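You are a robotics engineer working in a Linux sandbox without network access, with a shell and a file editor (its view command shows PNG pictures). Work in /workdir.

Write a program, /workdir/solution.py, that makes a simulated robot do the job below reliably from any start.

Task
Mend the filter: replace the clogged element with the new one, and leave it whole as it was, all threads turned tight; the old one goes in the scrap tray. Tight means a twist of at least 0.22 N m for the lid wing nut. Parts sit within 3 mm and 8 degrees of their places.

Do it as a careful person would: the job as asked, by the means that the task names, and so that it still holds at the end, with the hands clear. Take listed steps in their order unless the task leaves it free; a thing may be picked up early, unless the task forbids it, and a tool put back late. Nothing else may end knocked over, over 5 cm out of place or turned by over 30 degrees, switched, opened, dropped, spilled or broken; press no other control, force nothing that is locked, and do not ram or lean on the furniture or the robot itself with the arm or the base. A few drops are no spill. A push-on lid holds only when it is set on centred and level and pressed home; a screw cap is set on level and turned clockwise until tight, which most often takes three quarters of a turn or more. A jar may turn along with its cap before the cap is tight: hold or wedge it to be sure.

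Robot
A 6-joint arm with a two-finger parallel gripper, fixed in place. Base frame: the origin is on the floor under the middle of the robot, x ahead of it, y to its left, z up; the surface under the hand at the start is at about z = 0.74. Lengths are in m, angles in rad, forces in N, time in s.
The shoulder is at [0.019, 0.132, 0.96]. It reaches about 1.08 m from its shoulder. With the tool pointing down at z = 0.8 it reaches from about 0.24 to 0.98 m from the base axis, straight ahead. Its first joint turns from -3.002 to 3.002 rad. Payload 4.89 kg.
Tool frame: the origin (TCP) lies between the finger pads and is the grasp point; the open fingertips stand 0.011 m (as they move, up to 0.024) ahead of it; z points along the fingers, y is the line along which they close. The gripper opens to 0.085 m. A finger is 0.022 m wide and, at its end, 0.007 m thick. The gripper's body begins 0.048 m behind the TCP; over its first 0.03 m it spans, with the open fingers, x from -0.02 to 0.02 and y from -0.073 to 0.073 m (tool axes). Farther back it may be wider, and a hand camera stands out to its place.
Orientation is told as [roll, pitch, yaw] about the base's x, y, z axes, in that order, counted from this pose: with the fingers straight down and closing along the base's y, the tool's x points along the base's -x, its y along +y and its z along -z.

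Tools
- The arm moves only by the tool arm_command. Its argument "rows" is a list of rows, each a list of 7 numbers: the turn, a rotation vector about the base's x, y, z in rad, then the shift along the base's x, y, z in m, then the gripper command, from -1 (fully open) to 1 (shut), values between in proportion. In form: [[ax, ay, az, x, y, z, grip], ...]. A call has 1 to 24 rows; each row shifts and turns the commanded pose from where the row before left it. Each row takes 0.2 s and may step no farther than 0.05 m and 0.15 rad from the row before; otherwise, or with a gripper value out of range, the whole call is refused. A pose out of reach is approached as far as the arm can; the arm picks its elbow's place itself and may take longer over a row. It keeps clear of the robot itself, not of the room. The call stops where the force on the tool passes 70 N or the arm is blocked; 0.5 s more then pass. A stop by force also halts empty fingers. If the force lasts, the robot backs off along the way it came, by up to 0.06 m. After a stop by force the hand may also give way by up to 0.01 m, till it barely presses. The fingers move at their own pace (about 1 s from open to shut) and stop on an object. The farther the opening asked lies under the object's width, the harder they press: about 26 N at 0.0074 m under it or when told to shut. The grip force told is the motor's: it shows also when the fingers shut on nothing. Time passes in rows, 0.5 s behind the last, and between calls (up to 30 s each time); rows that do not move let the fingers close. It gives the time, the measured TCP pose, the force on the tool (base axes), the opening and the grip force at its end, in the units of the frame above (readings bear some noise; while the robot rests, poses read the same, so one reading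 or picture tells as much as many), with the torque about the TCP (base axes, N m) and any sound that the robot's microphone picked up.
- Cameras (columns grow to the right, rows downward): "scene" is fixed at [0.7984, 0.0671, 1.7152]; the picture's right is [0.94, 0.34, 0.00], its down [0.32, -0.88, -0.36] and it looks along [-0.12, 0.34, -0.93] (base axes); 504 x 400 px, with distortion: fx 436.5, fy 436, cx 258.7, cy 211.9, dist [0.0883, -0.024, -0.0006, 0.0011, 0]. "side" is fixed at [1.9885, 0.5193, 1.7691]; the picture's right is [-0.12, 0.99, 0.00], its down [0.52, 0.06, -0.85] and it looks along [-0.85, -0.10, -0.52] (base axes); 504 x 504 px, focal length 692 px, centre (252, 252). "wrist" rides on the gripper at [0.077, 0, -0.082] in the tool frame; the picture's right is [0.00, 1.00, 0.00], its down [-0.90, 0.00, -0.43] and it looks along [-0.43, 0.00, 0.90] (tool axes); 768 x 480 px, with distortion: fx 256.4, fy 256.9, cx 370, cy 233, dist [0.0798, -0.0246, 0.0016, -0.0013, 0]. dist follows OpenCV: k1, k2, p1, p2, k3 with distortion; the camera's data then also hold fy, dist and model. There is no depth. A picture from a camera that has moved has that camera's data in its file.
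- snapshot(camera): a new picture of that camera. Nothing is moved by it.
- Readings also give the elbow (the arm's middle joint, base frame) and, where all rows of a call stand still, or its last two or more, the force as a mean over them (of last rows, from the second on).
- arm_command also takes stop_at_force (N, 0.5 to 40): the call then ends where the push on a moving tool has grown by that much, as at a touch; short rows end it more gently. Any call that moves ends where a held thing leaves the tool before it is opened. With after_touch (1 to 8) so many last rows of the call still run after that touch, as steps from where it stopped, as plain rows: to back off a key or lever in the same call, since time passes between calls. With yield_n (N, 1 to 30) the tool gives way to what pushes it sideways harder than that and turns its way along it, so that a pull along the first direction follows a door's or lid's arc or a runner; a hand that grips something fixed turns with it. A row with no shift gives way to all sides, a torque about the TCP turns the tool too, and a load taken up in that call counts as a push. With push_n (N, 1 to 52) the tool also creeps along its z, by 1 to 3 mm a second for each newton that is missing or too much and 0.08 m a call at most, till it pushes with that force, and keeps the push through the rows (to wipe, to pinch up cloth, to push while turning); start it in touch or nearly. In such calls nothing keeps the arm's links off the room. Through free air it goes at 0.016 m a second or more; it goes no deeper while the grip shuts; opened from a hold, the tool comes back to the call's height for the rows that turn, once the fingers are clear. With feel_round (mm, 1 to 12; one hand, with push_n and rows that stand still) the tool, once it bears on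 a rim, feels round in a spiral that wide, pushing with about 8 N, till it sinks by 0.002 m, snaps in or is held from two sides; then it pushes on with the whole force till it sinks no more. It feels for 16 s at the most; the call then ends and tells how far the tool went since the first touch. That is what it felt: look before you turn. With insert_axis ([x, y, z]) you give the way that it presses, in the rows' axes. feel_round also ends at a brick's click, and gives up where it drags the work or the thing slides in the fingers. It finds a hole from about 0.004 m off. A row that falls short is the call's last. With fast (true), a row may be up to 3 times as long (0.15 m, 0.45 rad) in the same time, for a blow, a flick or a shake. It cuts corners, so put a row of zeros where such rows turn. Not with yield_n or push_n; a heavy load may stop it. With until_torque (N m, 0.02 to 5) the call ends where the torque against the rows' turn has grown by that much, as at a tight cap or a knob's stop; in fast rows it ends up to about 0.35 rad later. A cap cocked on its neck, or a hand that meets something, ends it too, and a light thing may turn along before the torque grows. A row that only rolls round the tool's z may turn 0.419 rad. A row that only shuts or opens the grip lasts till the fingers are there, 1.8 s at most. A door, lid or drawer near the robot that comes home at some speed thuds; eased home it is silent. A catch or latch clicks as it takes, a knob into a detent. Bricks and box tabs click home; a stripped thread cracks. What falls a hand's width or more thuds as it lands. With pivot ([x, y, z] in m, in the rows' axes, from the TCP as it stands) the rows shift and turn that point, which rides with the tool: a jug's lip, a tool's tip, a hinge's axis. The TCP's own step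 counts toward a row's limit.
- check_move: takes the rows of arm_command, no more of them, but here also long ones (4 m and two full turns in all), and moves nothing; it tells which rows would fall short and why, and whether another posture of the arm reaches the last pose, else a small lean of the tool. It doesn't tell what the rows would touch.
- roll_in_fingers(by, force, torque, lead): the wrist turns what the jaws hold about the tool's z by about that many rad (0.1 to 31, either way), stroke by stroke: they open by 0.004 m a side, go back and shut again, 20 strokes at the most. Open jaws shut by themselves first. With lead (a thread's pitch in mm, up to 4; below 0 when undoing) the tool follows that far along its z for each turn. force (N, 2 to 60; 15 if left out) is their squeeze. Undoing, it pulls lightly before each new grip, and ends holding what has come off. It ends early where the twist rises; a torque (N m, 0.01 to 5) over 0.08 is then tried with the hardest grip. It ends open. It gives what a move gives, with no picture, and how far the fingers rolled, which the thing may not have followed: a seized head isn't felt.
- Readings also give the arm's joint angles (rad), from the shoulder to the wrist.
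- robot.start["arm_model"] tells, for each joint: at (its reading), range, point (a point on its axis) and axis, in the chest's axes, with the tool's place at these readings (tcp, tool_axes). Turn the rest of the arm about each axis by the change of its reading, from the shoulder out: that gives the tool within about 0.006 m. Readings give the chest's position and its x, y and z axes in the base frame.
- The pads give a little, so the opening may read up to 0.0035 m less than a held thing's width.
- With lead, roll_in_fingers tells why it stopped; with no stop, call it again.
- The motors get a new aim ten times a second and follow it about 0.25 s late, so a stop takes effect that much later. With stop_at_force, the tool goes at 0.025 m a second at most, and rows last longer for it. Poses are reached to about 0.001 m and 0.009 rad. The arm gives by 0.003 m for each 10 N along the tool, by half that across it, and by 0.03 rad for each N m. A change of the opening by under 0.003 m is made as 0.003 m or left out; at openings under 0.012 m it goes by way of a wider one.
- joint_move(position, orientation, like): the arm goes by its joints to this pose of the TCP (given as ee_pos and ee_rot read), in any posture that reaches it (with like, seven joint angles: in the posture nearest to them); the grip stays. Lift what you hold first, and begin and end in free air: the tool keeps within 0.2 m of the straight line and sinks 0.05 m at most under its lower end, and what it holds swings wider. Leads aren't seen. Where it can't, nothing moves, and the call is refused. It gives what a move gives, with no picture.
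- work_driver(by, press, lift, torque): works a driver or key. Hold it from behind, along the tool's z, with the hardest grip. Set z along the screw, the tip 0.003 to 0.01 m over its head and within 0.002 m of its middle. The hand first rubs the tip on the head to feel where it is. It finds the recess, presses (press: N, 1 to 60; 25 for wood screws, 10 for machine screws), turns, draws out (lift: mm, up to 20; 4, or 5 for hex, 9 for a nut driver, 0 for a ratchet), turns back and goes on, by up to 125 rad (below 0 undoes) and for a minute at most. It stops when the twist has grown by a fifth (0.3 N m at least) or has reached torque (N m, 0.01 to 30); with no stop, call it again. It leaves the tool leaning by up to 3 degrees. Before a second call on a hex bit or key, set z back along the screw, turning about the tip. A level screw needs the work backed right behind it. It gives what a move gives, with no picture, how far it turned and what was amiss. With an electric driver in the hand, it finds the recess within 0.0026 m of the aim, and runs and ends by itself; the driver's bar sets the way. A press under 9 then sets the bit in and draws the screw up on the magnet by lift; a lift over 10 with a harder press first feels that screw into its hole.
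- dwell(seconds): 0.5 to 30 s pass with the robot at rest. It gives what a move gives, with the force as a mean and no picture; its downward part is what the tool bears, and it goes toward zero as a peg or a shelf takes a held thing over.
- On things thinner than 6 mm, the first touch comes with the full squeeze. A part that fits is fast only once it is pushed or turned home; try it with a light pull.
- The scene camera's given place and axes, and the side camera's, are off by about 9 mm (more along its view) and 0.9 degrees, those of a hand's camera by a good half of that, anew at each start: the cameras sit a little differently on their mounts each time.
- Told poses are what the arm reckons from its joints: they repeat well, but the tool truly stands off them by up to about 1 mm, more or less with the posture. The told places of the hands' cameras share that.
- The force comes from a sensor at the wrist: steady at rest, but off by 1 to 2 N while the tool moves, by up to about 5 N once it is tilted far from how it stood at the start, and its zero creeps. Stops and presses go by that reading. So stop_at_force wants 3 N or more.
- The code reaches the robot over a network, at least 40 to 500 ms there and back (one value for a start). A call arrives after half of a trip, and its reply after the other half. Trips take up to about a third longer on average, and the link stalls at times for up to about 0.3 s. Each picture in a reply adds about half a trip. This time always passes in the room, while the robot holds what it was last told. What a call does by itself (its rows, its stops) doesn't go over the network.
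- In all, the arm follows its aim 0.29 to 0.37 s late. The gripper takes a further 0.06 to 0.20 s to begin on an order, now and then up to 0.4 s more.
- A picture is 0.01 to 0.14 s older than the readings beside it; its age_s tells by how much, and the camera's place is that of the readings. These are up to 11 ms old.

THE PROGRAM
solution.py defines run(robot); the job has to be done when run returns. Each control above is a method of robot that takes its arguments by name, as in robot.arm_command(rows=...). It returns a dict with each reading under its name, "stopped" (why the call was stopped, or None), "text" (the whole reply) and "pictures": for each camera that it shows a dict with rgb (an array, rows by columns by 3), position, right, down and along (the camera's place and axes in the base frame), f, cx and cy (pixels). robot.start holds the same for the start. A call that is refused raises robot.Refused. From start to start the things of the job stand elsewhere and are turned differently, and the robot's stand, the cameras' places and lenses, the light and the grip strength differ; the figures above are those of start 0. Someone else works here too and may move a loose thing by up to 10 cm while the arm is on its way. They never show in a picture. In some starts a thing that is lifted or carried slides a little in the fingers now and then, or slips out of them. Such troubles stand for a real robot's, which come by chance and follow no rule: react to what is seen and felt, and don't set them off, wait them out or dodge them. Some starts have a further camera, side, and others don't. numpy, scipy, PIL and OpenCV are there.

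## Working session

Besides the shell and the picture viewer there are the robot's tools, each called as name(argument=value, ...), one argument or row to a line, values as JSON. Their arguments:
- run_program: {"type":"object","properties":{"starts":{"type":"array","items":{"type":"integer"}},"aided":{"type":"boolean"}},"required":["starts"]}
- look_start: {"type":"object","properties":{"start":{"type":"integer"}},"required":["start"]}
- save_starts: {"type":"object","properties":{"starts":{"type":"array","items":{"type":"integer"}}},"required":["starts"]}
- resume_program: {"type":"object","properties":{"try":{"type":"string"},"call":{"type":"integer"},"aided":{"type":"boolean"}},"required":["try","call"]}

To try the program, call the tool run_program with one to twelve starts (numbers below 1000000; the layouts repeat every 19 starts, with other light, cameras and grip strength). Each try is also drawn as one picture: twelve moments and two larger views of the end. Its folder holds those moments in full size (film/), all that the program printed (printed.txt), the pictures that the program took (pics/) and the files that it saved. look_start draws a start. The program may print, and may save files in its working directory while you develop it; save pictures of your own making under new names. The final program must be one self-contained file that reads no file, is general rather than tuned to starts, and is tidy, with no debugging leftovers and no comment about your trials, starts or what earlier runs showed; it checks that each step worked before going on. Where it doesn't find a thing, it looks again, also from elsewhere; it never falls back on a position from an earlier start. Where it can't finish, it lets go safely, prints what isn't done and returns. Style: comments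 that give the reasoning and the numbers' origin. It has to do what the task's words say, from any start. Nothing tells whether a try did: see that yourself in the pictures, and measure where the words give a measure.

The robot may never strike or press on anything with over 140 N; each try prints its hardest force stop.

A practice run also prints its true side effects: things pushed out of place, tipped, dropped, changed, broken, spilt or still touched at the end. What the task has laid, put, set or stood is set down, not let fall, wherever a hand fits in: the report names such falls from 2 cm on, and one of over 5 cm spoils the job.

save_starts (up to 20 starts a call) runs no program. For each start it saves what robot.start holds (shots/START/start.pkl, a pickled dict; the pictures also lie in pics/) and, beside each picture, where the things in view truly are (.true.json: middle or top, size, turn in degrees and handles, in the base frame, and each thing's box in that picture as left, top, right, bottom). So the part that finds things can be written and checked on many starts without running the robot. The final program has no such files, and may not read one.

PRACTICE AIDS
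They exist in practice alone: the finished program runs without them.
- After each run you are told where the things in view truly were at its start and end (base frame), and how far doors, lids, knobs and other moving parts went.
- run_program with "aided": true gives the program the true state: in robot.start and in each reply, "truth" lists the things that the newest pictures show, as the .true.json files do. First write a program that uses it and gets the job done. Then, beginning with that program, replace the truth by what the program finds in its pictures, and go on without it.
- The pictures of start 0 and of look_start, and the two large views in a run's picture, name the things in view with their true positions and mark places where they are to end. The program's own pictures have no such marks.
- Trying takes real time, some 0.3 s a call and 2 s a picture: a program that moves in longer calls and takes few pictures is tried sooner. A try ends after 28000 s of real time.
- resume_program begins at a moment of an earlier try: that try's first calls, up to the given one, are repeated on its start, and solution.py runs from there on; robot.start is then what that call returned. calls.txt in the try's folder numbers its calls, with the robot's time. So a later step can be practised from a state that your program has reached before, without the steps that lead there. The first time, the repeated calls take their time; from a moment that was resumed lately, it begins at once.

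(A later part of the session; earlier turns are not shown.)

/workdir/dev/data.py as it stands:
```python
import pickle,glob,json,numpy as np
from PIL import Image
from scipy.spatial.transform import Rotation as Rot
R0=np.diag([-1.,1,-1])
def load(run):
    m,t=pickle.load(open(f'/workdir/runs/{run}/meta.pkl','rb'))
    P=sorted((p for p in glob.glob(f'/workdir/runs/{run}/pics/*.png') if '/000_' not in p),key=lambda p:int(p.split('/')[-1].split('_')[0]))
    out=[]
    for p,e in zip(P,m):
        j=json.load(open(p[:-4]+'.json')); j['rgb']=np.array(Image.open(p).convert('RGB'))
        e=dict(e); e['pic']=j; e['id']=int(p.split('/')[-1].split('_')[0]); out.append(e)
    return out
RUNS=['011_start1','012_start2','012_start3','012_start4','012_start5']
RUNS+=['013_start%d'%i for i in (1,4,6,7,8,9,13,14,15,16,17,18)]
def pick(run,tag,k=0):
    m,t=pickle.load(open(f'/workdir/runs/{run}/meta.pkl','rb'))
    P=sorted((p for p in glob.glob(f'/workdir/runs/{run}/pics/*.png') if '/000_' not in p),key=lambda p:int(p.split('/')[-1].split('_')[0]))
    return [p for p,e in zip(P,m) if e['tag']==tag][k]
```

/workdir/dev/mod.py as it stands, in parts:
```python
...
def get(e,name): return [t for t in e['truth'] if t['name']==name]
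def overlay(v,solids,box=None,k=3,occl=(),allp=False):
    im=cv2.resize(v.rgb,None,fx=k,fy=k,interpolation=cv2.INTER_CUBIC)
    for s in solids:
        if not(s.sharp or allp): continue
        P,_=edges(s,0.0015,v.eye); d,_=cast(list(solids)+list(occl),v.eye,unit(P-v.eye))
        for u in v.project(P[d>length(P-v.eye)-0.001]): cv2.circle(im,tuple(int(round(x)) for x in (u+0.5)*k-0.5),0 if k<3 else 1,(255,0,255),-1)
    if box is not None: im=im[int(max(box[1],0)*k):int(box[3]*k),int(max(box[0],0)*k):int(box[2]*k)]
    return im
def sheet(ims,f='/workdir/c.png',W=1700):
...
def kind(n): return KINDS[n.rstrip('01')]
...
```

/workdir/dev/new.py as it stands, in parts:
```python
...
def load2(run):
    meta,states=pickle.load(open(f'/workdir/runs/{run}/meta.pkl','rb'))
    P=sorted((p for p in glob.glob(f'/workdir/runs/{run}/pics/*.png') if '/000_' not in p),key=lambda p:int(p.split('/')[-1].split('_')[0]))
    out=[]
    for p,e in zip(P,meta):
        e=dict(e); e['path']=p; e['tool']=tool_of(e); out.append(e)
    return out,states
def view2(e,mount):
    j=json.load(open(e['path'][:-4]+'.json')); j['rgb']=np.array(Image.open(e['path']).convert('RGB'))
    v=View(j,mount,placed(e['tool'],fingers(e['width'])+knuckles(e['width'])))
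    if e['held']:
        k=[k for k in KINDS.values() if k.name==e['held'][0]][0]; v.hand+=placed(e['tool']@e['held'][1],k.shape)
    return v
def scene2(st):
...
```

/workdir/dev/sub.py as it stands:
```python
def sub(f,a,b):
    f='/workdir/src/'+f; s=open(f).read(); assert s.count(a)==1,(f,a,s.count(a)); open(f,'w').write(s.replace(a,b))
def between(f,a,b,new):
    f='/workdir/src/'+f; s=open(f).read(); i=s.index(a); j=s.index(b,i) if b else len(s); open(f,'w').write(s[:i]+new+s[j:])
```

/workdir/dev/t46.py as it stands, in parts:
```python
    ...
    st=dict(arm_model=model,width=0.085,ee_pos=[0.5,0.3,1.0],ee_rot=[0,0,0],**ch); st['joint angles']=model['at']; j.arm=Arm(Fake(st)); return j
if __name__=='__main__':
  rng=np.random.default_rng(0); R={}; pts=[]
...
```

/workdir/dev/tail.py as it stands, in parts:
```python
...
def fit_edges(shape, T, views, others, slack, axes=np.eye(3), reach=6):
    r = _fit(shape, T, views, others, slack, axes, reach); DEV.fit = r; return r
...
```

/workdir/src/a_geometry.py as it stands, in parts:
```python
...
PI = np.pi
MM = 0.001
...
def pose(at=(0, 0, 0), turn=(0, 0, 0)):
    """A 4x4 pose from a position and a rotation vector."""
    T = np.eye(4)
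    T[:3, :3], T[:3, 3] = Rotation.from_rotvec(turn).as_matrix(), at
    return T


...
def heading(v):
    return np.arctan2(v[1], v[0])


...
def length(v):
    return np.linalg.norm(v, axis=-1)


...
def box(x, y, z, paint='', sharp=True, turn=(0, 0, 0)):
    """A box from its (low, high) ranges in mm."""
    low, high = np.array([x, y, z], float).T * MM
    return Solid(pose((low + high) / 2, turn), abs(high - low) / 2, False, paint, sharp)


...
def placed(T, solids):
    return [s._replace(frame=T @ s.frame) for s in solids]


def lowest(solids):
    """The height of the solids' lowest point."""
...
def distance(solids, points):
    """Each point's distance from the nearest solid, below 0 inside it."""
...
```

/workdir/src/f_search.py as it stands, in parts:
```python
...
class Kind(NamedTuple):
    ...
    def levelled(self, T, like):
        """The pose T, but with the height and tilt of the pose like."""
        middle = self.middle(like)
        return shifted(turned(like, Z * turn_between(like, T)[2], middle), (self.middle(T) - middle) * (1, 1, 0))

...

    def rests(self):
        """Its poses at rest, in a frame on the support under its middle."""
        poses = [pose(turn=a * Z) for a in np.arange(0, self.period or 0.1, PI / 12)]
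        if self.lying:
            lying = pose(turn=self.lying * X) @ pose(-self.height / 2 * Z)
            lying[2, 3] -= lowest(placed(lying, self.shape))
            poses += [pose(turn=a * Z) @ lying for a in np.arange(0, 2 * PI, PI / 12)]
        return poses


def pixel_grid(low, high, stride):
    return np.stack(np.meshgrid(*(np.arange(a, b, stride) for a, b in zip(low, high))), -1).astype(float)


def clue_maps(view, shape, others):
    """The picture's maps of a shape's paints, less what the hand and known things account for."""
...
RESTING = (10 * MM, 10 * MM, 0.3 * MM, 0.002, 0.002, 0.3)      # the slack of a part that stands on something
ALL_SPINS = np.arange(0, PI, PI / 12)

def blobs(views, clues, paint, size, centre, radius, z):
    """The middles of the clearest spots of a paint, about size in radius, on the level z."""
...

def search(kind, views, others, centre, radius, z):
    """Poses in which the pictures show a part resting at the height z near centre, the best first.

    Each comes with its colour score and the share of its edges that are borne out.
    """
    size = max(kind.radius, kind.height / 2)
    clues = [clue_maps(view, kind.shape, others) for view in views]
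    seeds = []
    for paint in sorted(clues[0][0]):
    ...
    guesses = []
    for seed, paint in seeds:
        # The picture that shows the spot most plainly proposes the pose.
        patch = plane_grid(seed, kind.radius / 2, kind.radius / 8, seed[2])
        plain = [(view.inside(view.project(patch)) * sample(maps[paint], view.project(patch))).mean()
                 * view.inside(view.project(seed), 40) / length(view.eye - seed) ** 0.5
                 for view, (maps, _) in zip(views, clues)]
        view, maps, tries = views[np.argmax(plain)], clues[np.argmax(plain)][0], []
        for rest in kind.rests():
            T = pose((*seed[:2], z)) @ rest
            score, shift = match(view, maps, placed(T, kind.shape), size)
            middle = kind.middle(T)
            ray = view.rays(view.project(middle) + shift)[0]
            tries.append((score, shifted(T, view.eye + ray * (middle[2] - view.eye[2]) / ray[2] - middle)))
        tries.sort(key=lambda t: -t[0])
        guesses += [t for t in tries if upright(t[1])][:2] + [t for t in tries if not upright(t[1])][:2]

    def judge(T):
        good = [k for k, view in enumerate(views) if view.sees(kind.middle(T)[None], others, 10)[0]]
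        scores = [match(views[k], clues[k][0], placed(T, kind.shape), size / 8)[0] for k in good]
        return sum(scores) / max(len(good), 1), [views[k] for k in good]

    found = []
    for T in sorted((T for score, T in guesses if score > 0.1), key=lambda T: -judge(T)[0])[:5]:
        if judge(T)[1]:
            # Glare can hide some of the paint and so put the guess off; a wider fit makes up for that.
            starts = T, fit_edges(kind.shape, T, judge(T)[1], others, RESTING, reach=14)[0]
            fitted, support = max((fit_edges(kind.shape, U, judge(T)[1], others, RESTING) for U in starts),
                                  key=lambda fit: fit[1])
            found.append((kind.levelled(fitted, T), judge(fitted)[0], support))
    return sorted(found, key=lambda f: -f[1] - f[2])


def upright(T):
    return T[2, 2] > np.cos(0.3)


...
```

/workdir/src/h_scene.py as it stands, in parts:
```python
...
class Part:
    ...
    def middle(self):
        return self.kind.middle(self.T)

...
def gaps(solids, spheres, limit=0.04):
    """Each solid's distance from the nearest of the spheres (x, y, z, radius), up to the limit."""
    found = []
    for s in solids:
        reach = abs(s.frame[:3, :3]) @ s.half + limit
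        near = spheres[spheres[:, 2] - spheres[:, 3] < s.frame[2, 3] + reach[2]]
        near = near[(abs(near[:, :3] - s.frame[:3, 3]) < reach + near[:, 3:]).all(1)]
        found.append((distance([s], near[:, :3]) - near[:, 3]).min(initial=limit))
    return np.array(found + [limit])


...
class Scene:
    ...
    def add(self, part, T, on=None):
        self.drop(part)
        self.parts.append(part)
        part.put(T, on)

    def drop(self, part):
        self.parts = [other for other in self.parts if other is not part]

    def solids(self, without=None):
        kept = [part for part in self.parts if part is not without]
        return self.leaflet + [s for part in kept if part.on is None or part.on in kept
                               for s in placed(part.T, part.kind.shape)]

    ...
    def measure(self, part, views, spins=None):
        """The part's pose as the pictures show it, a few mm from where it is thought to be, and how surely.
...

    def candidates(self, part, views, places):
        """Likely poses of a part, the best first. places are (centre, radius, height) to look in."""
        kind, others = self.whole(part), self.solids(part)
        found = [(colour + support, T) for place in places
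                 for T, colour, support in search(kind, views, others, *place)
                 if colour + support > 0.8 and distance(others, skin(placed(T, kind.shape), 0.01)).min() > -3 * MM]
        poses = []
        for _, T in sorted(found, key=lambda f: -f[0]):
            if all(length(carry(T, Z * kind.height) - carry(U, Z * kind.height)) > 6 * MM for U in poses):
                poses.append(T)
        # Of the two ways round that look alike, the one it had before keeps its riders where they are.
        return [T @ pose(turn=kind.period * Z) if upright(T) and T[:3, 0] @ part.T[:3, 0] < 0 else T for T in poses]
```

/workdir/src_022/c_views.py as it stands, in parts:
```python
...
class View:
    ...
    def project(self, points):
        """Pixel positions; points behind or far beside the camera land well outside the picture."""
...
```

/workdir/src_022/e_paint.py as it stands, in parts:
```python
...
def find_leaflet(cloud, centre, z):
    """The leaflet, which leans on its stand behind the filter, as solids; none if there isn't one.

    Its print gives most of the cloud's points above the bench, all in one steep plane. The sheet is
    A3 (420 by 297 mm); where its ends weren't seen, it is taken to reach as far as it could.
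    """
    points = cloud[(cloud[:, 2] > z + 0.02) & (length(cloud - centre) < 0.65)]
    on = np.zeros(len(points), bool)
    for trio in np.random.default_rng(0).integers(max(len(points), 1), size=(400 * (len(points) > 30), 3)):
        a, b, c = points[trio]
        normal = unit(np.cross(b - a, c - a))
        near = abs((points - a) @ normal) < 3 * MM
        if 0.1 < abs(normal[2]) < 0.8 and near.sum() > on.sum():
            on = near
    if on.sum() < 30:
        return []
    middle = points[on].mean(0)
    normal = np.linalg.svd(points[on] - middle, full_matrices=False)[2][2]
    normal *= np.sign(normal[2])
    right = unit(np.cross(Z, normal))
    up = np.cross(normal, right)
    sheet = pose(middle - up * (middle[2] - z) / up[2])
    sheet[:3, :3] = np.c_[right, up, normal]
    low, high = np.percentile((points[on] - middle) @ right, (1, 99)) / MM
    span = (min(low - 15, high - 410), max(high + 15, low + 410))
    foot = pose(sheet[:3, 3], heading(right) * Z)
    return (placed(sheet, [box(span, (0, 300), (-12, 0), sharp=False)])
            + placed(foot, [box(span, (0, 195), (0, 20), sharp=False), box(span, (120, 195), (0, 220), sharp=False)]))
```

View /workdir/runs/024_start1001/film.png

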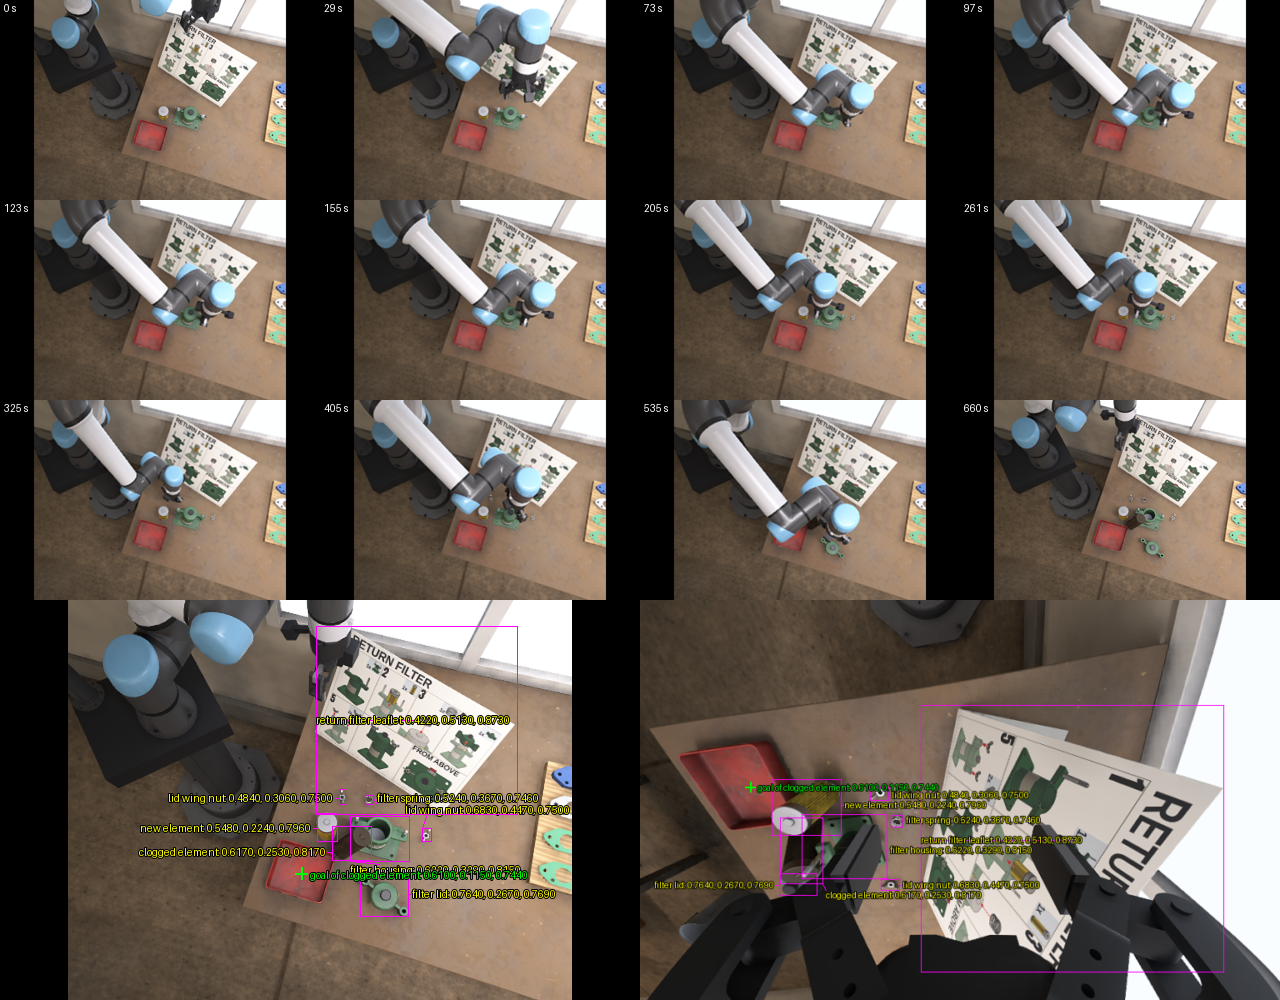

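```bash
cd /workdir && grep -n "nut=Kind" -A5 src_022/f_search.py; grep -n "lying" src/*.py | cut -c1-170; cat dev/mod.py; cat > dev/t50.py <<'E'
from new import *
M,S=load2('024_start1003')
ims=[]
for i in (93,94,95,96,103,104):
    e=M[i]; v=view2(e,S[0]['mount'])
    t=[t for t in e['truth'] if t['name']=='lid wing nut' and t['tilt']>10]
    if not t: continue
    print(i,t[0])
    uv=v.project(np.array(t[0]['centre'])).astype(int)
    im=np.pad(v.rgb,((60,60),(60,60),(0,0)))[uv[1]:uv[1]+120,uv[0]:uv[0]+120]
    ims.append(cv2.resize(im,None,fx=3,fy=3,interpolation=cv2.INTER_CUBIC))
while len(ims)<6: ims.append(ims[0]*0)
Image.fromarray(np.vstack([np.hstack(ims[:3]),np.hstack(ims[3:6])])).save('/tmp/a.png')
E
cd dev && python t50.py
```

```text
174:    nut=Kind('wing nut', NUT, 21 * MM, 20 * MM, PI, 8.3 * MM, 15 * MM, 0.05 * MM,
175-             (Hold(16.5 * MM, 10 * MM, 8 * MM), Hold(39 * MM, 16 * MM, 7 * MM, PI / 2))),
176-    spring=Kind('spring', SPRING, 13 * MM, 10.5 * MM, 0, 10.5 * MM, 4 * MM, 2 * MM,
177-                (Hold(21 * MM, 10 * MM, 8.3 * MM),)),
178-    old=Kind('clogged element', element('dark', 'any'), 112 * MM, 24.6 * MM, 0, 24.6 * MM, 88 * MM, 2 * MM,
179-             (Hold(49.3 * MM, 102 * MM, 10 * MM),)))
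src/f_search.py:9:    15 and 30 degrees reach far or hemmed-in parts. 62 degrees suit a lying one: the hand leans 28
src/f_search.py:11:    Where there is no room for that lean, 90 degrees take a lying part from straight above.
src/f_search.py:27:    lying: float = 0    # its tilt about its x when it has fallen over
src/f_search.py:54:        if self.lying:
src/f_search.py:55:            lying = pose(turn=self.lying * X) @ pose(-self.height / 2 * Z)
src/f_search.py:56:            lying[2, 3] -= lowest(placed(lying, self.shape))
src/f_search.py:57:            poses += [pose(turn=a * Z) @ lying for a in np.arange(0, 2 * PI, PI / 12)]
src/f_search.py:192:    nut=Kind('wing nut', NUT, 21 * MM, 20 * MM, PI, lying=np.radians(119), rock=np.radians(28),
src/f_search.py:196:    spring=Kind('spring', SPRING, 13 * MM, 10.5 * MM, 0, lying=PI / 2, rock=np.radians(42), draw=4 * MM, play=2 * MM,
src/f_search.py:198:    old=Kind('clogged element', element('dark', 'any'), 112 * MM, 24.6 * MM, 0, lying=PI / 2, rock=np.radians(10),
import glob,sys,os
sys.path.insert(0,'/workdir/dev')
for f in sorted(glob.glob('/workdir/src/*.py')): exec(compile(open(f).read(),f,'exec'))
from data import load,RUNS,pick,pickle
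np.set_printoptions(precision=2,suppress=True,linewidth=200)
def tool_of(e):
    T=np.eye(4); T[:3,:3]=Rotation.from_euler('xyz',e['ee_rot']).as_matrix()@np.diag([-1.,1,-1]); T[:3,3]=e['ee_pos']; return T
def views_of(run):
    D=load(run); f=f'/workdir/dev/cal_{run}.pkl'
    D=[e for e in D if e['cam']=='wrist']
    for e in D: e['tool']=tool_of(e); e['v']=View(e['pic'],None,placed(e['tool'],fingers(e['width'])+knuckles(e['width'])))
    if not os.path.exists(f): pickle.dump(calibrate([e['v'] for e in D if e['tag']=='survey']),open(f,'wb'))
    M,cloud=pickle.load(open(f,'rb'))
    for e in D: e['v'].mount=M; e['cloud']=cloud
    return D
def tpose(t):
    z=t['foot_top_z'][0]; y=np.radians(t['yaw']); c=np.array(t['centre'])
    T=pose([c[0],c[1],z],[0,0,y])
    if t['name']=='filter housing': T=T@pose([0,-0.003,0])
    return T
def get(e,name): return [t for t in e['truth'] if t['name']==name]
def overlay(v,solids,box=None,k=3,occl=(),allp=False):
    im=cv2.resize(v.rgb,None,fx=k,fy=k,interpolation=cv2.INTER_CUBIC)
    for s in solids:
        if not(s.sharp or allp): continue
        P,_=edges(s,0.0015,v.eye); d,_=cast(list(solids)+list(occl),v.eye,unit(P-v.eye))
        for u in v.project(P[d>length(P-v.eye)-0.001]): cv2.circle(im,tuple(int(round(x)) for x in (u+0.5)*k-0.5),0 if k<3 else 1,(255,0,255),-1)
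    if box is not None: im=im[int(max(box[1],0)*k):int(box[3]*k),int(max(box[0],0)*k):int(box[2]*k)]
    return im
def sheet(ims,f='/workdir/c.png',W=1700):
    rows=[[]]
    for im in ims:
        if sum(i.shape[1] for i in rows[-1])+im.shape[1]>W and rows[-1]: rows.append([])
        rows[-1].append(im)
    o=np.zeros((sum(max(i.shape[0] for i in r) for r in rows),max(sum(i.shape[1] for i in r) for r in rows),3),np.uint8); y=0
    for r in rows:
        x=0
        for i in r: o[y:y+i.shape[0],x:x+i.shape[1]]=i; x+=i.shape[1]
        y+=max(i.shape[0] for i in r)
    cv2.imwrite(f,o[...,::-1])
def around(v,p,r):
    u=v.project(np.array(p)); return [u[0]-r,u[1]-r,u[0]+r,u[1]+r]
NAMES={'filter housing':'housing','filter lid':'lid','lid wing nut':'nut','filter spring':'spring','scrap tray':'tray','new element':'new','clogged element':'old'}
def world(D,k):
    """truth parts at snapshot k (carrying forward unseen ones)"""
    W={}
    for e in D[:k+1]:
        nuts=get(e,'lid wing nut')
        for t in e['truth']:
            n=NAMES.get(t['name'])
            if n and n!='nut': W[n]=t
        if len(nuts)==2: W['nut0'],W['nut1']=nuts
        elif nuts:
            c=min(('nut0','nut1'),key=lambda q:length(np.subtract(W[q]['centre'],nuts[0]['centre'])) if q in W else 0.05); W[c]=nuts[0]
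    return W
def kind(n): return KINDS[n.rstrip('01')]
def solids_of(W,skip=()): return [s for n,t in W.items() if n not in skip and t['tilt']<20 for s in placed(tpose(t),kind(n).shape)]
93 {'name': 'lid wing nut', 'centre': [0.67, 0.316, 0.748], 'size': [0.04, 0.017, 0.021], 'yaw': -30.0, 'tilt': 90, 'foot_top_z': [0.734, 0.762]}
94 {'name': 'lid wing nut', 'centre': [0.67, 0.316, 0.748], 'size': [0.04, 0.017, 0.021], 'yaw': -30.0, 'tilt': 90, 'foot_top_z': [0.734, 0.762]}
95 {'name': 'lid wing nut', 'centre': [0.67, 0.316, 0.748], 'size': [0.04, 0.017, 0.021], 'yaw': -30.0, 'tilt': 90, 'foot_top_z': [0.734, 0.762]}
96 {'name': 'lid wing nut', 'centre': [0.67, 0.316, 0.748], 'size': [0.04, 0.017, 0.021], 'yaw': -30.0, 'tilt': 90, 'foot_top_z': [0.734, 0.762]}
103 {'name': 'lid wing nut', 'centre': [0.717, 0.303, 0.748], 'size': [0.04, 0.017, 0.021], 'yaw': 15.0, 'tilt': 90, 'foot_top_z': [0.734, 0.762]}
104 {'name': 'lid wing nut', 'centre': [0.717, 0.303, 0.748], 'size': [0.04, 0.017, 0.021], 'yaw': 15.0, 'tilt': 90, 'foot_top_z': [0.734, 0.762]}
```

View /tmp/a.png

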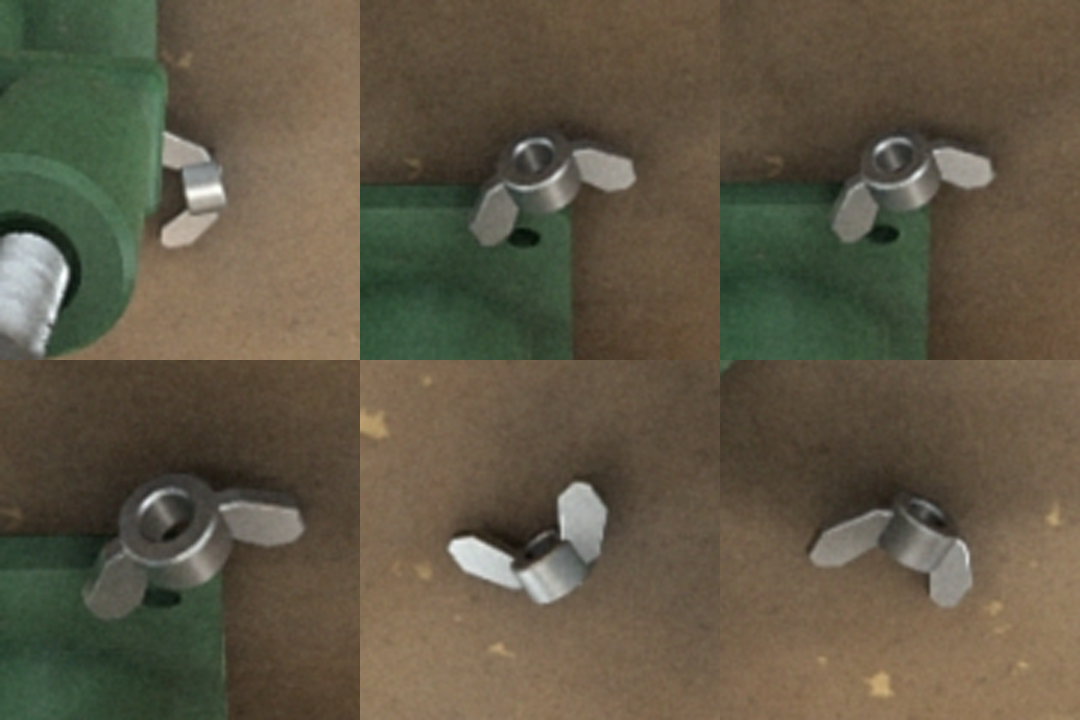

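```bash
cd /workdir && sed -n '/^230/,$p' runs/024_start1008/log.txt | cut -c1-220 | grep -v ' \. ' | head -40; cat > dev/t51.py <<'E'
from new import *
M,S=load2('024_start1008')
j=scene2(S[-1])
ims=[overlay(view2(e,S[0]['mount']),j.scene.leaflet,k=1,allp=True) for e in M[-4:]]
sheet(ims,'/tmp/a.png',1600)
print(distance(j.scene.leaflet,np.array([.441,.329,.746])))
E
cd dev && python t51.py
```

```text
230  438   > find spring
237  451    candidates spring [(array([441.4, 328.9, 740. ]), np.True_, 'err [ 0.4 -0.1  0.5] yaw 0.0 tilt 0')] cpu 1.1
237  451    sighting spring seated [554.6 252.2 860. ] 0.00 err [113.6 -76.8 120.5] yaw 0.0 tilt 0
237  451    sighting spring loose [441.4 328.9 740. ] 0.74 err [ 0.4 -0.1  0.5] yaw 0.0 tilt 0
243  462    track spring 2 pic 44 s 0.70 c 0.54 moved [-0.  -0.  -0.1] -0.0 err [ 0.4 -0.1  0.5] yaw 0.0 tilt 0
243  462  > take_off spring
243  462   > pick spring
243  462    > reach spring
243  462     grip NONE cpu 1.7
243  462     grip NONE cpu 2.9
243  462     !! Unfinished the hand cannot get at the spring where it is
243  462  > leave
243  462   > withdraw
0.009318115882137656
```

View /tmp/a.png

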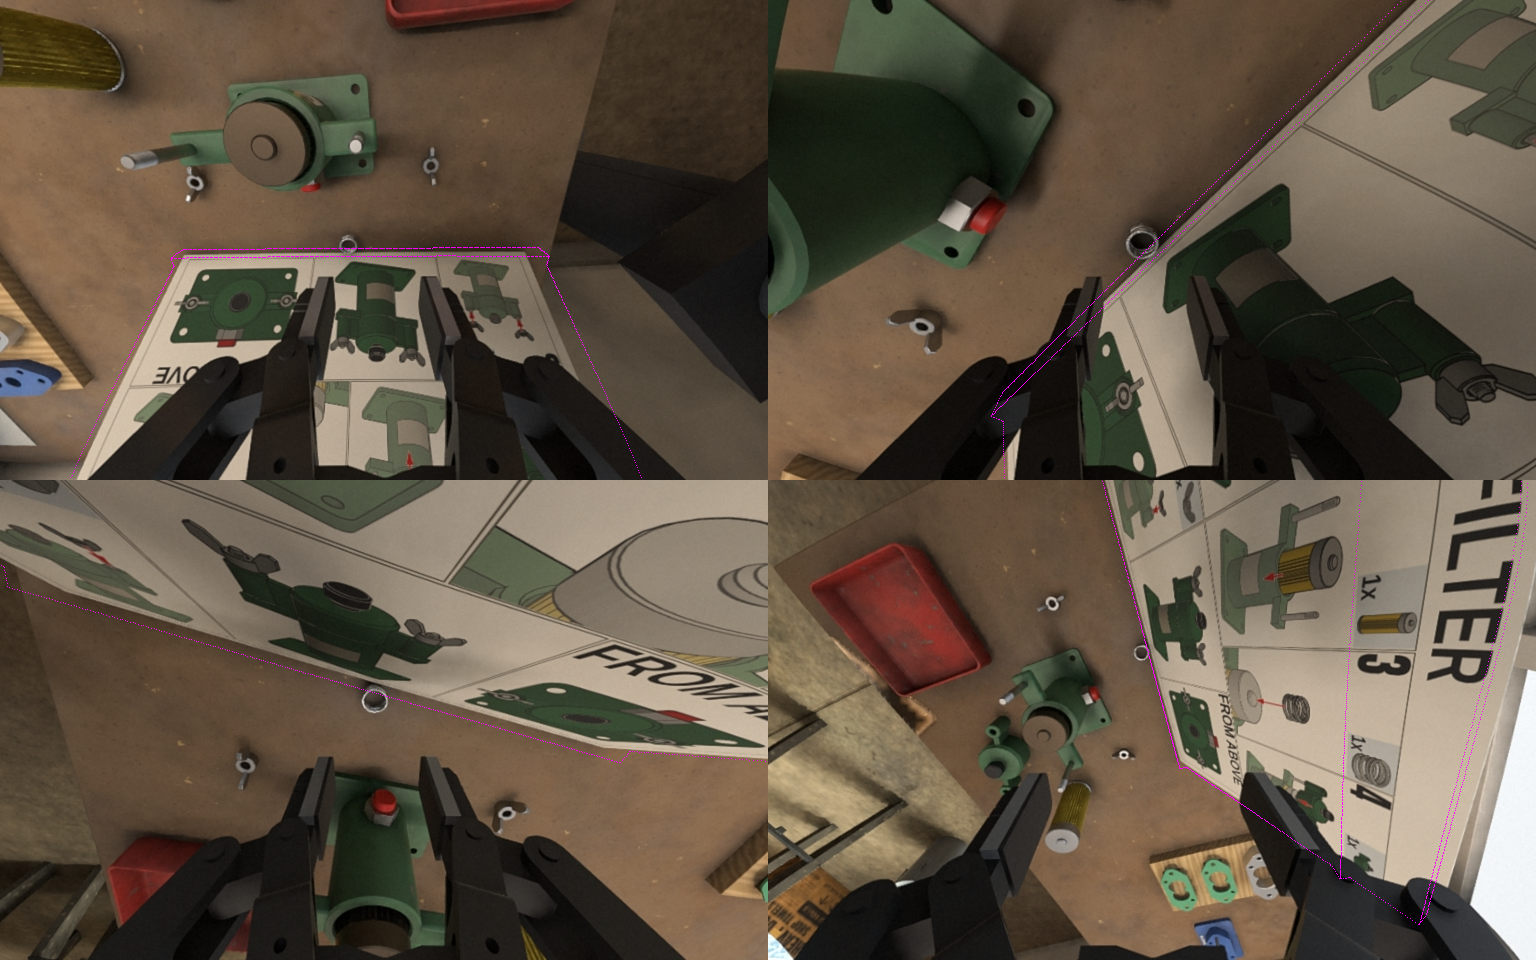

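```bash
cd /workdir && cp -r src src_024 && cat dev/sub.py && grep -h "sighting.*loose" runs/02[234]*/log.txt | awk '{$1="";$2="";print}' | sed 's/\[[^]]*\]//' | sort -k2,3 | awk '{print}' | cut -c1-110 | grep -v " 0.00 " | sed 's/  */ /g' | awk '{printf "%s | ", $0; if (NR%2==0) print ""}' | head -70; grep -l "nowhere" runs/022*/log.txt
```

```text
def sub(f,a,b):
    f='/workdir/src/'+f; s=open(f).read(); assert s.count(a)==1,(f,a,s.count(a)); open(f,'w').write(s.replace(a,b))
def between(f,a,b,new):
    f='/workdir/src/'+f; s=open(f).read(); i=s.index(a); j=s.index(b,i) if b else len(s); open(f,'w').write(s[:i]+new+s[j:])
 sighting clogged element loose 0.63 err [ 0.7 0.7 -0. ] yaw 0.0 tilt 0 |  sighting lid loose 0.60 err [ 0.5 -0.3 0. ] yaw -0.4 tilt 0 | 
 sighting lid loose 0.60 err [0.3 0.3 0. ] yaw -0.5 tilt 0 |  sighting lid loose 0.61 err [ 1.1 -0.8 0. ] yaw -0.3 tilt 0 | 
 sighting lid loose 0.61 err [-0. 0.1 0. ] yaw -0.5 tilt 0 |  sighting lid loose 0.61 err [-0.1 0.5 0. ] yaw -0.4 tilt 0 | 
 sighting lid loose 0.62 err [ 0.1 -0.6 0. ] yaw 0.2 tilt 0 |  sighting lid loose 0.67 err [-0.4 -0.7 0. ] yaw 0.0 tilt 0 | 
 sighting lid loose 0.67 err [-0.8 -0.7 0. ] yaw 0.1 tilt 0 |  sighting lid loose 0.69 err [-0.3 -0. 0. ] yaw -0.5 tilt 0 | 
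 sighting new element loose 0.41 err [ 0.7 -0.4 8. ] yaw 0.0 tilt 0 |  sighting new element loose 0.41 err [ 3.8 -11.4 -0.4] yaw 0.0 tilt 90 | 
 sighting new element loose 0.41 err [ 3.8 -11.4 -0.4] yaw 0.0 tilt 90 |  sighting new element loose 0.42 err [ 1.4 -0.5 8. ] yaw 0.0 tilt 0 | 
 sighting new element loose 0.42 err [ 1.4 -0.7 8. ] yaw 0.0 tilt 0 |  sighting new element loose 0.42 err [0.4 0.5 8. ] yaw 0.0 tilt 0 | 
 sighting new element loose 0.43 err [ 0.3 -0.4 8. ] yaw 0.0 tilt 0 |  sighting new element loose 0.43 err [ 0.7 -0.8 8. ] yaw 0.0 tilt 0 | 
 sighting new element loose 0.53 err [ 0.4 1. -0.4] yaw 0.0 tilt 90 |  sighting new element loose 0.54 err [ 1.7 1.8 -0.4] yaw 0.0 tilt 90 | 
 sighting new element loose 0.56 err [ 0.2 0.2 -0.4] yaw 0.0 tilt 90 |  sighting new element loose 0.56 err [ 0.4 -0.4 -0.4] yaw 0.0 tilt 90 | 
 sighting new element loose 0.60 err [0.4 0.7 0. ] yaw 0.0 tilt 0 |  sighting new element loose 0.61 err [ 0.7 -0.3 0. ] yaw 0.0 tilt 0 | 
 sighting new element loose 0.61 err [ 0.7 -0.5 0. ] yaw 0.0 tilt 0 |  sighting new element loose 0.62 err [ 0.5 -0.3 0. ] yaw 0.0 tilt 0 | 
 sighting new element loose 0.62 err [ 0.9 -0.7 0. ] yaw 0.0 tilt 0 |  sighting new element loose 0.62 err [ 1.1 -0.2 -0. ] yaw 0.0 tilt 0 | 
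 sighting spring loose 0.70 err [ 0.2 -0.3 0.5] yaw 0.0 tilt 0 |  sighting spring loose 0.70 err [-0.3 0.5 0.5] yaw 0.0 tilt 0 | 
 sighting spring loose 0.74 err [ 0.4 -0.1 0.5] yaw 0.0 tilt 0 |  sighting spring loose 0.78 err [0.2 0.8 0.5] yaw 0.0 tilt 0 | 
 sighting spring loose 0.79 |  sighting wing nut loose 0.30 err [-1.9 -1.6 1.3] yaw 1.5 tilt 119 | 
 sighting wing nut loose 0.31 err [-1.7 3.2 -3.1] yaw 17.1 tilt 0 |  sighting wing nut loose 0.32 err [ 78.5 488.7 -1.1] yaw 33.3 tilt 90 | 
 sighting wing nut loose 0.32 err [-0.8 4.2 -3.1] yaw 11.4 tilt 0 |  sighting wing nut loose 0.33 err [ 3. -1.8 -3.1] yaw -14.0 tilt 0 | 
 sighting wing nut loose 0.33 err [ 3.8 0.8 -3.1] yaw 11.4 tilt 0 |  sighting wing nut loose 0.33 err [-1.8 3.3 -3.1] yaw 8.8 tilt 0 | 
 sighting wing nut loose 0.33 err [-2.9 0.7 1.3] yaw 10.2 tilt 119 |  sighting wing nut loose 0.34 err [-3.4 -0.1 1.3] yaw 3.2 tilt 119 | 
 sighting wing nut loose 0.36 err [ 0.4 -1.3 -1.1] yaw 2.0 tilt 90 |  sighting wing nut loose 0.37 err [-0.4 3.2 -1.1] yaw -0.8 tilt 90 | 
 sighting wing nut loose 0.37 err [-1.6 -3.7 -1.1] yaw -8.9 tilt 90 |  sighting wing nut loose 0.37 err [3. 0.7 1.3] yaw -16.9 tilt 119 | 
 sighting wing nut loose 0.38 err [-0.1 -1.8 -1.1] yaw -2.1 tilt 90 |  sighting wing nut loose 0.44 err [-1.7 3.2 8.5] yaw -3.6 tilt 158 | 
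 sighting wing nut loose 0.45 err [-1.1 3.7 8.5] yaw 11.8 tilt 158 |  sighting wing nut loose 0.47 err [ 0.2 0.3 -0.1] yaw -1.1 tilt 119 | 
 sighting wing nut loose 0.50 err [ 0.3 0.5 -0.1] yaw -2.3 tilt 119 |  sighting wing nut loose 0.52 err [-0.8 0.1 -0.1] yaw -1.9 tilt 119 | 
 sighting wing nut loose 0.59 err [ 0.3 -0.4 0.5] yaw 0.0 tilt 0 |  sighting wing nut loose 0.64 err [ 0.5 -0.7 0.5] yaw -0.0 tilt 0 | 
 sighting wing nut loose 0.65 err [-0.1 0.1 0.5] yaw -0.1 tilt 0 |  sighting wing nut loose 0.65 err [-0.2 -0.3 0.5] yaw 0.1 tilt 0 | 
 sighting wing nut loose 0.65 err [-0.3 -0.2 0.5] yaw 0.5 tilt 0 |  sighting wing nut loose 0.66 err [ 0.6 -1.4 0.5] yaw -0.3 tilt 0 | 
 sighting wing nut loose 0.66 err [ 1.2 -1. 0.5] yaw 0.5 tilt 0 |  sighting wing nut loose 0.66 err [-0.4 -0.6 0.5] yaw 0.0 tilt 0 | 
 sighting wing nut loose 0.68 err [ 0.1 -0.3 0.5] yaw 0.8 tilt 0 |  sighting wing nut loose 0.68 err [0.2 0.7 0.5] yaw -0.6 tilt 0 | 
 sighting wing nut loose 0.70 err [ 0.3 -0.4 0.5] yaw -0.4 tilt 0 |  sighting wing nut loose 0.71 err [-0.6 0.2 0.5] yaw 0.2 tilt 0 | 
 sighting wing nut loose 0.71 err [0.3 0.3 0.5] yaw -0.5 tilt 0 |  sighting wing nut loose 0.72 err [-0.6 -0.1 0.5] yaw -0.3 tilt 0 | 
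 sighting wing nut loose 0.72 err [0.1 0.5 0.5] yaw 1.1 tilt 0 |  sighting wing nut loose 0.72 err [0.2 0.5 0.5] yaw 0.2 tilt 0 | 
 sighting wing nut loose 0.74 err [-0.5 0.1 0.5] yaw -0.8 tilt 0 |  sighting wing nut loose 0.74 err [-0.9 -0.4 0.5] yaw -0.9 tilt 0 | 
 sighting wing nut loose 0.75 err [-0.3 -0.2 0.5] yaw 0.2 tilt 0 | runs/022_start1002/log.txt
runs/022_start1003/log.txt
runs/022_start1005/log.txt
runs/022_start1006/log.txt
runs/022_start1008/log.txt
```

```bash
cd /workdir/dev && cat > e1.py <<'E'
from sub import *
F='f_search.py'
sub(F,"    lying: float = 0    # its tilt about its x when it has fallen over\n","    lying: tuple = ()   # the tilts about its x at which it rests when it has fallen over\n")
between(F,"    def rests(self):","def pixel_grid",'''    def rests(self, propped=False):
        """Its poses at rest, in a frame on the support under its middle. Propped up, it may lean any way."""
        spins = [pose(turn=a * Z) for a in np.arange(0, self.period or 0.1, PI / 12)]
        poses, tilts = [] if propped else spins, np.arange(1, 7) * PI / 6 if propped else self.lying
        for tilt, spin in itertools.product(tilts, spins[::3] if propped else spins[:1]):
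            T = pose(turn=tilt * X) @ spin @ pose(-self.height / 2 * Z)
            T[2, 3] -= lowest(placed(T, self.shape))
            poses = poses + [pose(turn=a * Z) @ T for a in np.arange(0, 2 * PI, PI / 12)]
        return poses


''')
sub(F,"ALL_SPINS =","PROPPED = (10 * MM, 10 * MM, 10 * MM, 0.2, 0.2, 0.2)           # and of one that leans on something\nALL_SPINS =")
sub(F,"def search(kind, views, others, centre, radius, z):","def search(kind, views, others, centre, radius, z, propped=False):")
sub(F,"        for rest in kind.rests():","        for rest in kind.rests(propped):")
sub(F,'''        guesses += [t for t in tries if upright(t[1])][:2] + [t for t in tries if not upright(t[1])][:2]
''','''        for tilt in {round(T[2, 2], 2) for _, T in tries}:
            guesses += [t for t in tries if round(t[1][2, 2], 2) == tilt][:2]
''')
between(F,"    found = []\n    for T in sorted(","    return sorted(found",'''    found, slack = [], PROPPED if propped else RESTING
    for T in sorted((T for score, T in guesses if score > 0.1), key=lambda T: -judge(T)[0])[:6]:
        if good := judge(T)[1]:
            # Glare can hide some of the paint and so put the guess off; a wider fit makes up for that.
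            starts = T, fit_edges(kind.shape, T, good, others, slack, reach=14)[0]
            fitted, support = max((fit_edges(kind.shape, U, good, others, slack) for U in starts), key=lambda f: f[1])
            found.append((fitted if propped else kind.levelled(fitted, T), judge(fitted)[0], support))
''')
sub(F,"lying=np.radians(119)","lying=(PI / 2, np.radians(119))")
sub(F,"13 * MM, 10.5 * MM, 0, lying=PI / 2,","13 * MM, 10.5 * MM, 0, lying=(PI / 2,),")
sub(F,"24.6 * MM, 0, lying=PI / 2,","24.6 * MM, 0, lying=(PI / 2,),")
H='h_scene.py'
sub(H,"    def candidates(self, part, views, places):","    def candidates(self, part, views, places, propped=False):")
sub(H,"search(kind, views, others, *place)","search(kind, views, others, *place, propped)")
sub('e_paint.py',"box(span, (0, 195), (0, 20), sharp=False)","box(span, (12, 195), (0, 20), sharp=False)")
E
python e1.py && cat > t52.py <<'E'
from new import *
import time
NM={'housing': 'filter housing', 'lid': 'filter lid', 'wing nut': 'lid wing nut', 'spring': 'filter spring', 'scrap tray': 'scrap tray', 'new element': 'new element', 'clogged element': 'clogged element'}
def cases(run):
    M,S=load2(run); L=open(f'/workdir/runs/{run}/log.txt').read().split('\n')
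    for l in L:
        if '> find ' in l:
            n=int(l.split()[0]); name=l.split('> find ')[1].strip()
            E=[e for e in M if e['n']>n][:5]
            st=[s for s in S if s['n']<=n]
            if st and len(E)==5: yield n,name,E,st[-1]
def setup(name,E,st):
    j=scene2(st); P=[p for p in j.names.values() if p.kind.name==name]
    tr=[t for e in E[:3] for t in e['truth'] if t['name']==NM[name]]
    if not tr: return
    if len(P)==2:
        t=max(tr,key=lambda t:min(length(p.middle-t['centre']) for p in P))
        o=[u for u in tr if length(np.subtract(u['centre'],t['centre']))>.01]
        part=max(P,key=lambda p:length(p.middle-o[0]['centre'])) if o else P[0]
    else: t,part=tr[0],P[0]
    j.scene.drop(part)
    return j,part,t,[view2(e,st['mount']) for e in E]
if __name__=='__main__':
  for run in sys.argv[1:]:
    for n,name,E,st in cases(run):
        r=setup(name,E,st)
        if not r: continue
        j,part,t,V=r
        if t['tilt']<10 and not os.environ.get('ALL'): continue
        c=E[0]['tool'][:3,3]; print(run,n,name,t['centre'],'tilt',t['tilt'],'yaw',t['yaw'])
        for propped,places in ((False,j.places(part,c)),(True,[(c,0.17,j.scene.z+u) for u in (0,0.03)])):
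            t0=time.process_time(); C=j.scene.candidates(part,V[:3],places,propped); out=[]
            for T in C[:3]:
                j.scene.add(part,T); U,s=j.scene.measure(part,V[:3]); j.scene.drop(part)
                out.append('%s tilt %.0f yaw %.0f s %.2f'%((part.kind.middle(U)-t['centre'])*1000,np.degrees(np.arccos(U[2,2])),np.degrees(heading(U[:3,0])),s))
            print('   ',propped,'cpu %.0f'%(time.process_time()-t0),out)
E
timeout 560 python t52.py 024_start1001 024_start1003 022_start1002 022_start1003 022_start1005 022_start1006 022_start1008
```

```text
024_start1001 261 clogged element [0.617, 0.253, 0.817] tilt 29 yaw 40.0
    False cpu 3 []
    True cpu 5 ['[-135.1  -196.17    6.54] tilt 150 yaw -101 s 0.00', '[-147.14 -199.36  -15.43] tilt 147 yaw -103 s 0.00', '[-143.66 -200.45  -12.34] tilt 34 yaw 76 s 0.00']
024_start1003 391 wing nut [0.67, 0.316, 0.748] tilt 90 yaw -30.0
    False cpu 2 ['[0.9  0.26 0.  ] tilt 90 yaw -30 s 0.44']
    True cpu 5 ['[ 1.24 -2.6   3.38] tilt 72 yaw -23 s 0.40', '[-1.67 -2.05  0.02] tilt 130 yaw -22 s 0.43', '[-3.54  0.62  0.36] tilt 151 yaw -6 s 0.41']
024_start1003 424 wing nut [0.717, 0.303, 0.748] tilt 90 yaw 15.0
    False cpu 2 ['[ 1.11 -0.21  0.  ] tilt 90 yaw 17 s 0.48', '[-0.45  3.08 -1.15] tilt 119 yaw 14 s 0.36']
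    True cpu 6 ['[ 0.04  1.69 -1.82] tilt 106 yaw 11 s 0.48', '[ 1.24 -1.49 -0.35] tilt 71 yaw 13 s 0.41', '[ 0.79 -0.61 -3.34] tilt 140 yaw 3 s 0.44']
022_start1002 349 wing nut [0.751, 0.373, 0.747] tilt 119 yaw -113.0
    False cpu 2 ['[-0.42  0.01 -0.15] tilt 119 yaw 67 s 0.35', '[-3.03  0.31  1.  ] tilt 90 yaw 68 s 0.00', '[-2.46  4.73  3.5 ] tilt 0 yaw 45 s 0.00']
    True cpu 5 ['[-1.08 -0.    1.99] tilt 120 yaw 67 s 0.38', '[ 1.1  -0.12 -6.19] tilt 31 yaw 68 s 0.33']
022_start1003 166 lid [0.756, 0.176, 0.768] tilt 134 yaw 84.0
    False cpu 1 []
    True cpu 6 ['[ 1.42 -0.45  1.12] tilt 135 yaw -96 s 0.64', '[16.58  2.37 15.27] tilt 48 yaw 84 s 0.40', '[14.11  5.01 25.67] tilt 44 yaw 86 s 0.00']
022_start1006 176 wing nut [0.51, 0.202, 0.747] tilt 119 yaw -110.0
    False cpu 2 ['[-0.18 -0.47 -0.15] tilt 119 yaw -109 s 0.42', '[-2.87  0.51  1.  ] tilt 90 yaw -101 s 0.35']
    True cpu 9 ['[ 0.04  0.04 -1.98] tilt 118 yaw -110 s 0.43', '[-1.57 -0.43 -7.53] tilt 40 yaw -110 s 0.32', '[-2.6  -0.7  10.98] tilt 72 yaw -108 s 0.00']
022_start1008 87 wing nut [0.627, 0.258, 0.75] tilt 158 yaw -139.0
    False cpu 4 ['[-1.51  2.9   8.5 ] tilt 0 yaw 33 s 0.46', '[-2.97  2.59  0.5 ] tilt 0 yaw 35 s 0.41', '[1.15 0.42 4.85] tilt 119 yaw 50 s 0.31']
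    True cpu 5 ['[0.7  0.79 0.27] tilt 160 yaw 40 s 0.60', '[-1.49  3.15  0.48] tilt 178 yaw 33 s 0.59', '[1.32 4.52 0.61] tilt 162 yaw 35 s 0.52']
```

```bash
cd /workdir/dev && cat > t53.py <<'E'
from t52 import *
for n,name,E,st in cases('024_start1001'):
    if n==261: break
j,part,t,V=setup(name,E,st); print(t)
kind=part.kind; others=j.scene.solids(); c=E[0]['tool'][:3,3]
clues=[clue_maps(v,kind.shape,others) for v in V[:3]]
for u in (0,.03): print(blobs(V[:3],clues,'dark',kind.radius,c,.17,.74+.049+u))
ims=[]
for v,cl in zip(V,clues): ims+=[v.rgb,np.repeat((cl[0]['dark']*255).astype(np.uint8)[...,None],3,2)]
sheet([cv2.resize(i,None,fx=.8,fy=.8) for i in ims],'/tmp/a.png',1300)
E
python t53.py
```

```text
{'name': 'clogged element', 'centre': [0.617, 0.253, 0.817], 'size': [0.05, 0.049, 0.112], 'yaw': 40.0, 'tilt': 29, 'foot_top_z': [0.751, 0.883]}
[[0.61 0.23 0.79]
 [0.62 0.3  0.79]
 [0.68 0.13 0.79]
 [0.52 0.05 0.79]
 [0.54 0.1  0.79]]
[[0.61 0.23 0.82]
 [0.47 0.06 0.82]
 [0.61 0.28 0.82]
 [0.66 0.13 0.82]
 [0.45 0.17 0.82]
 [0.53 0.05 0.82]]
```

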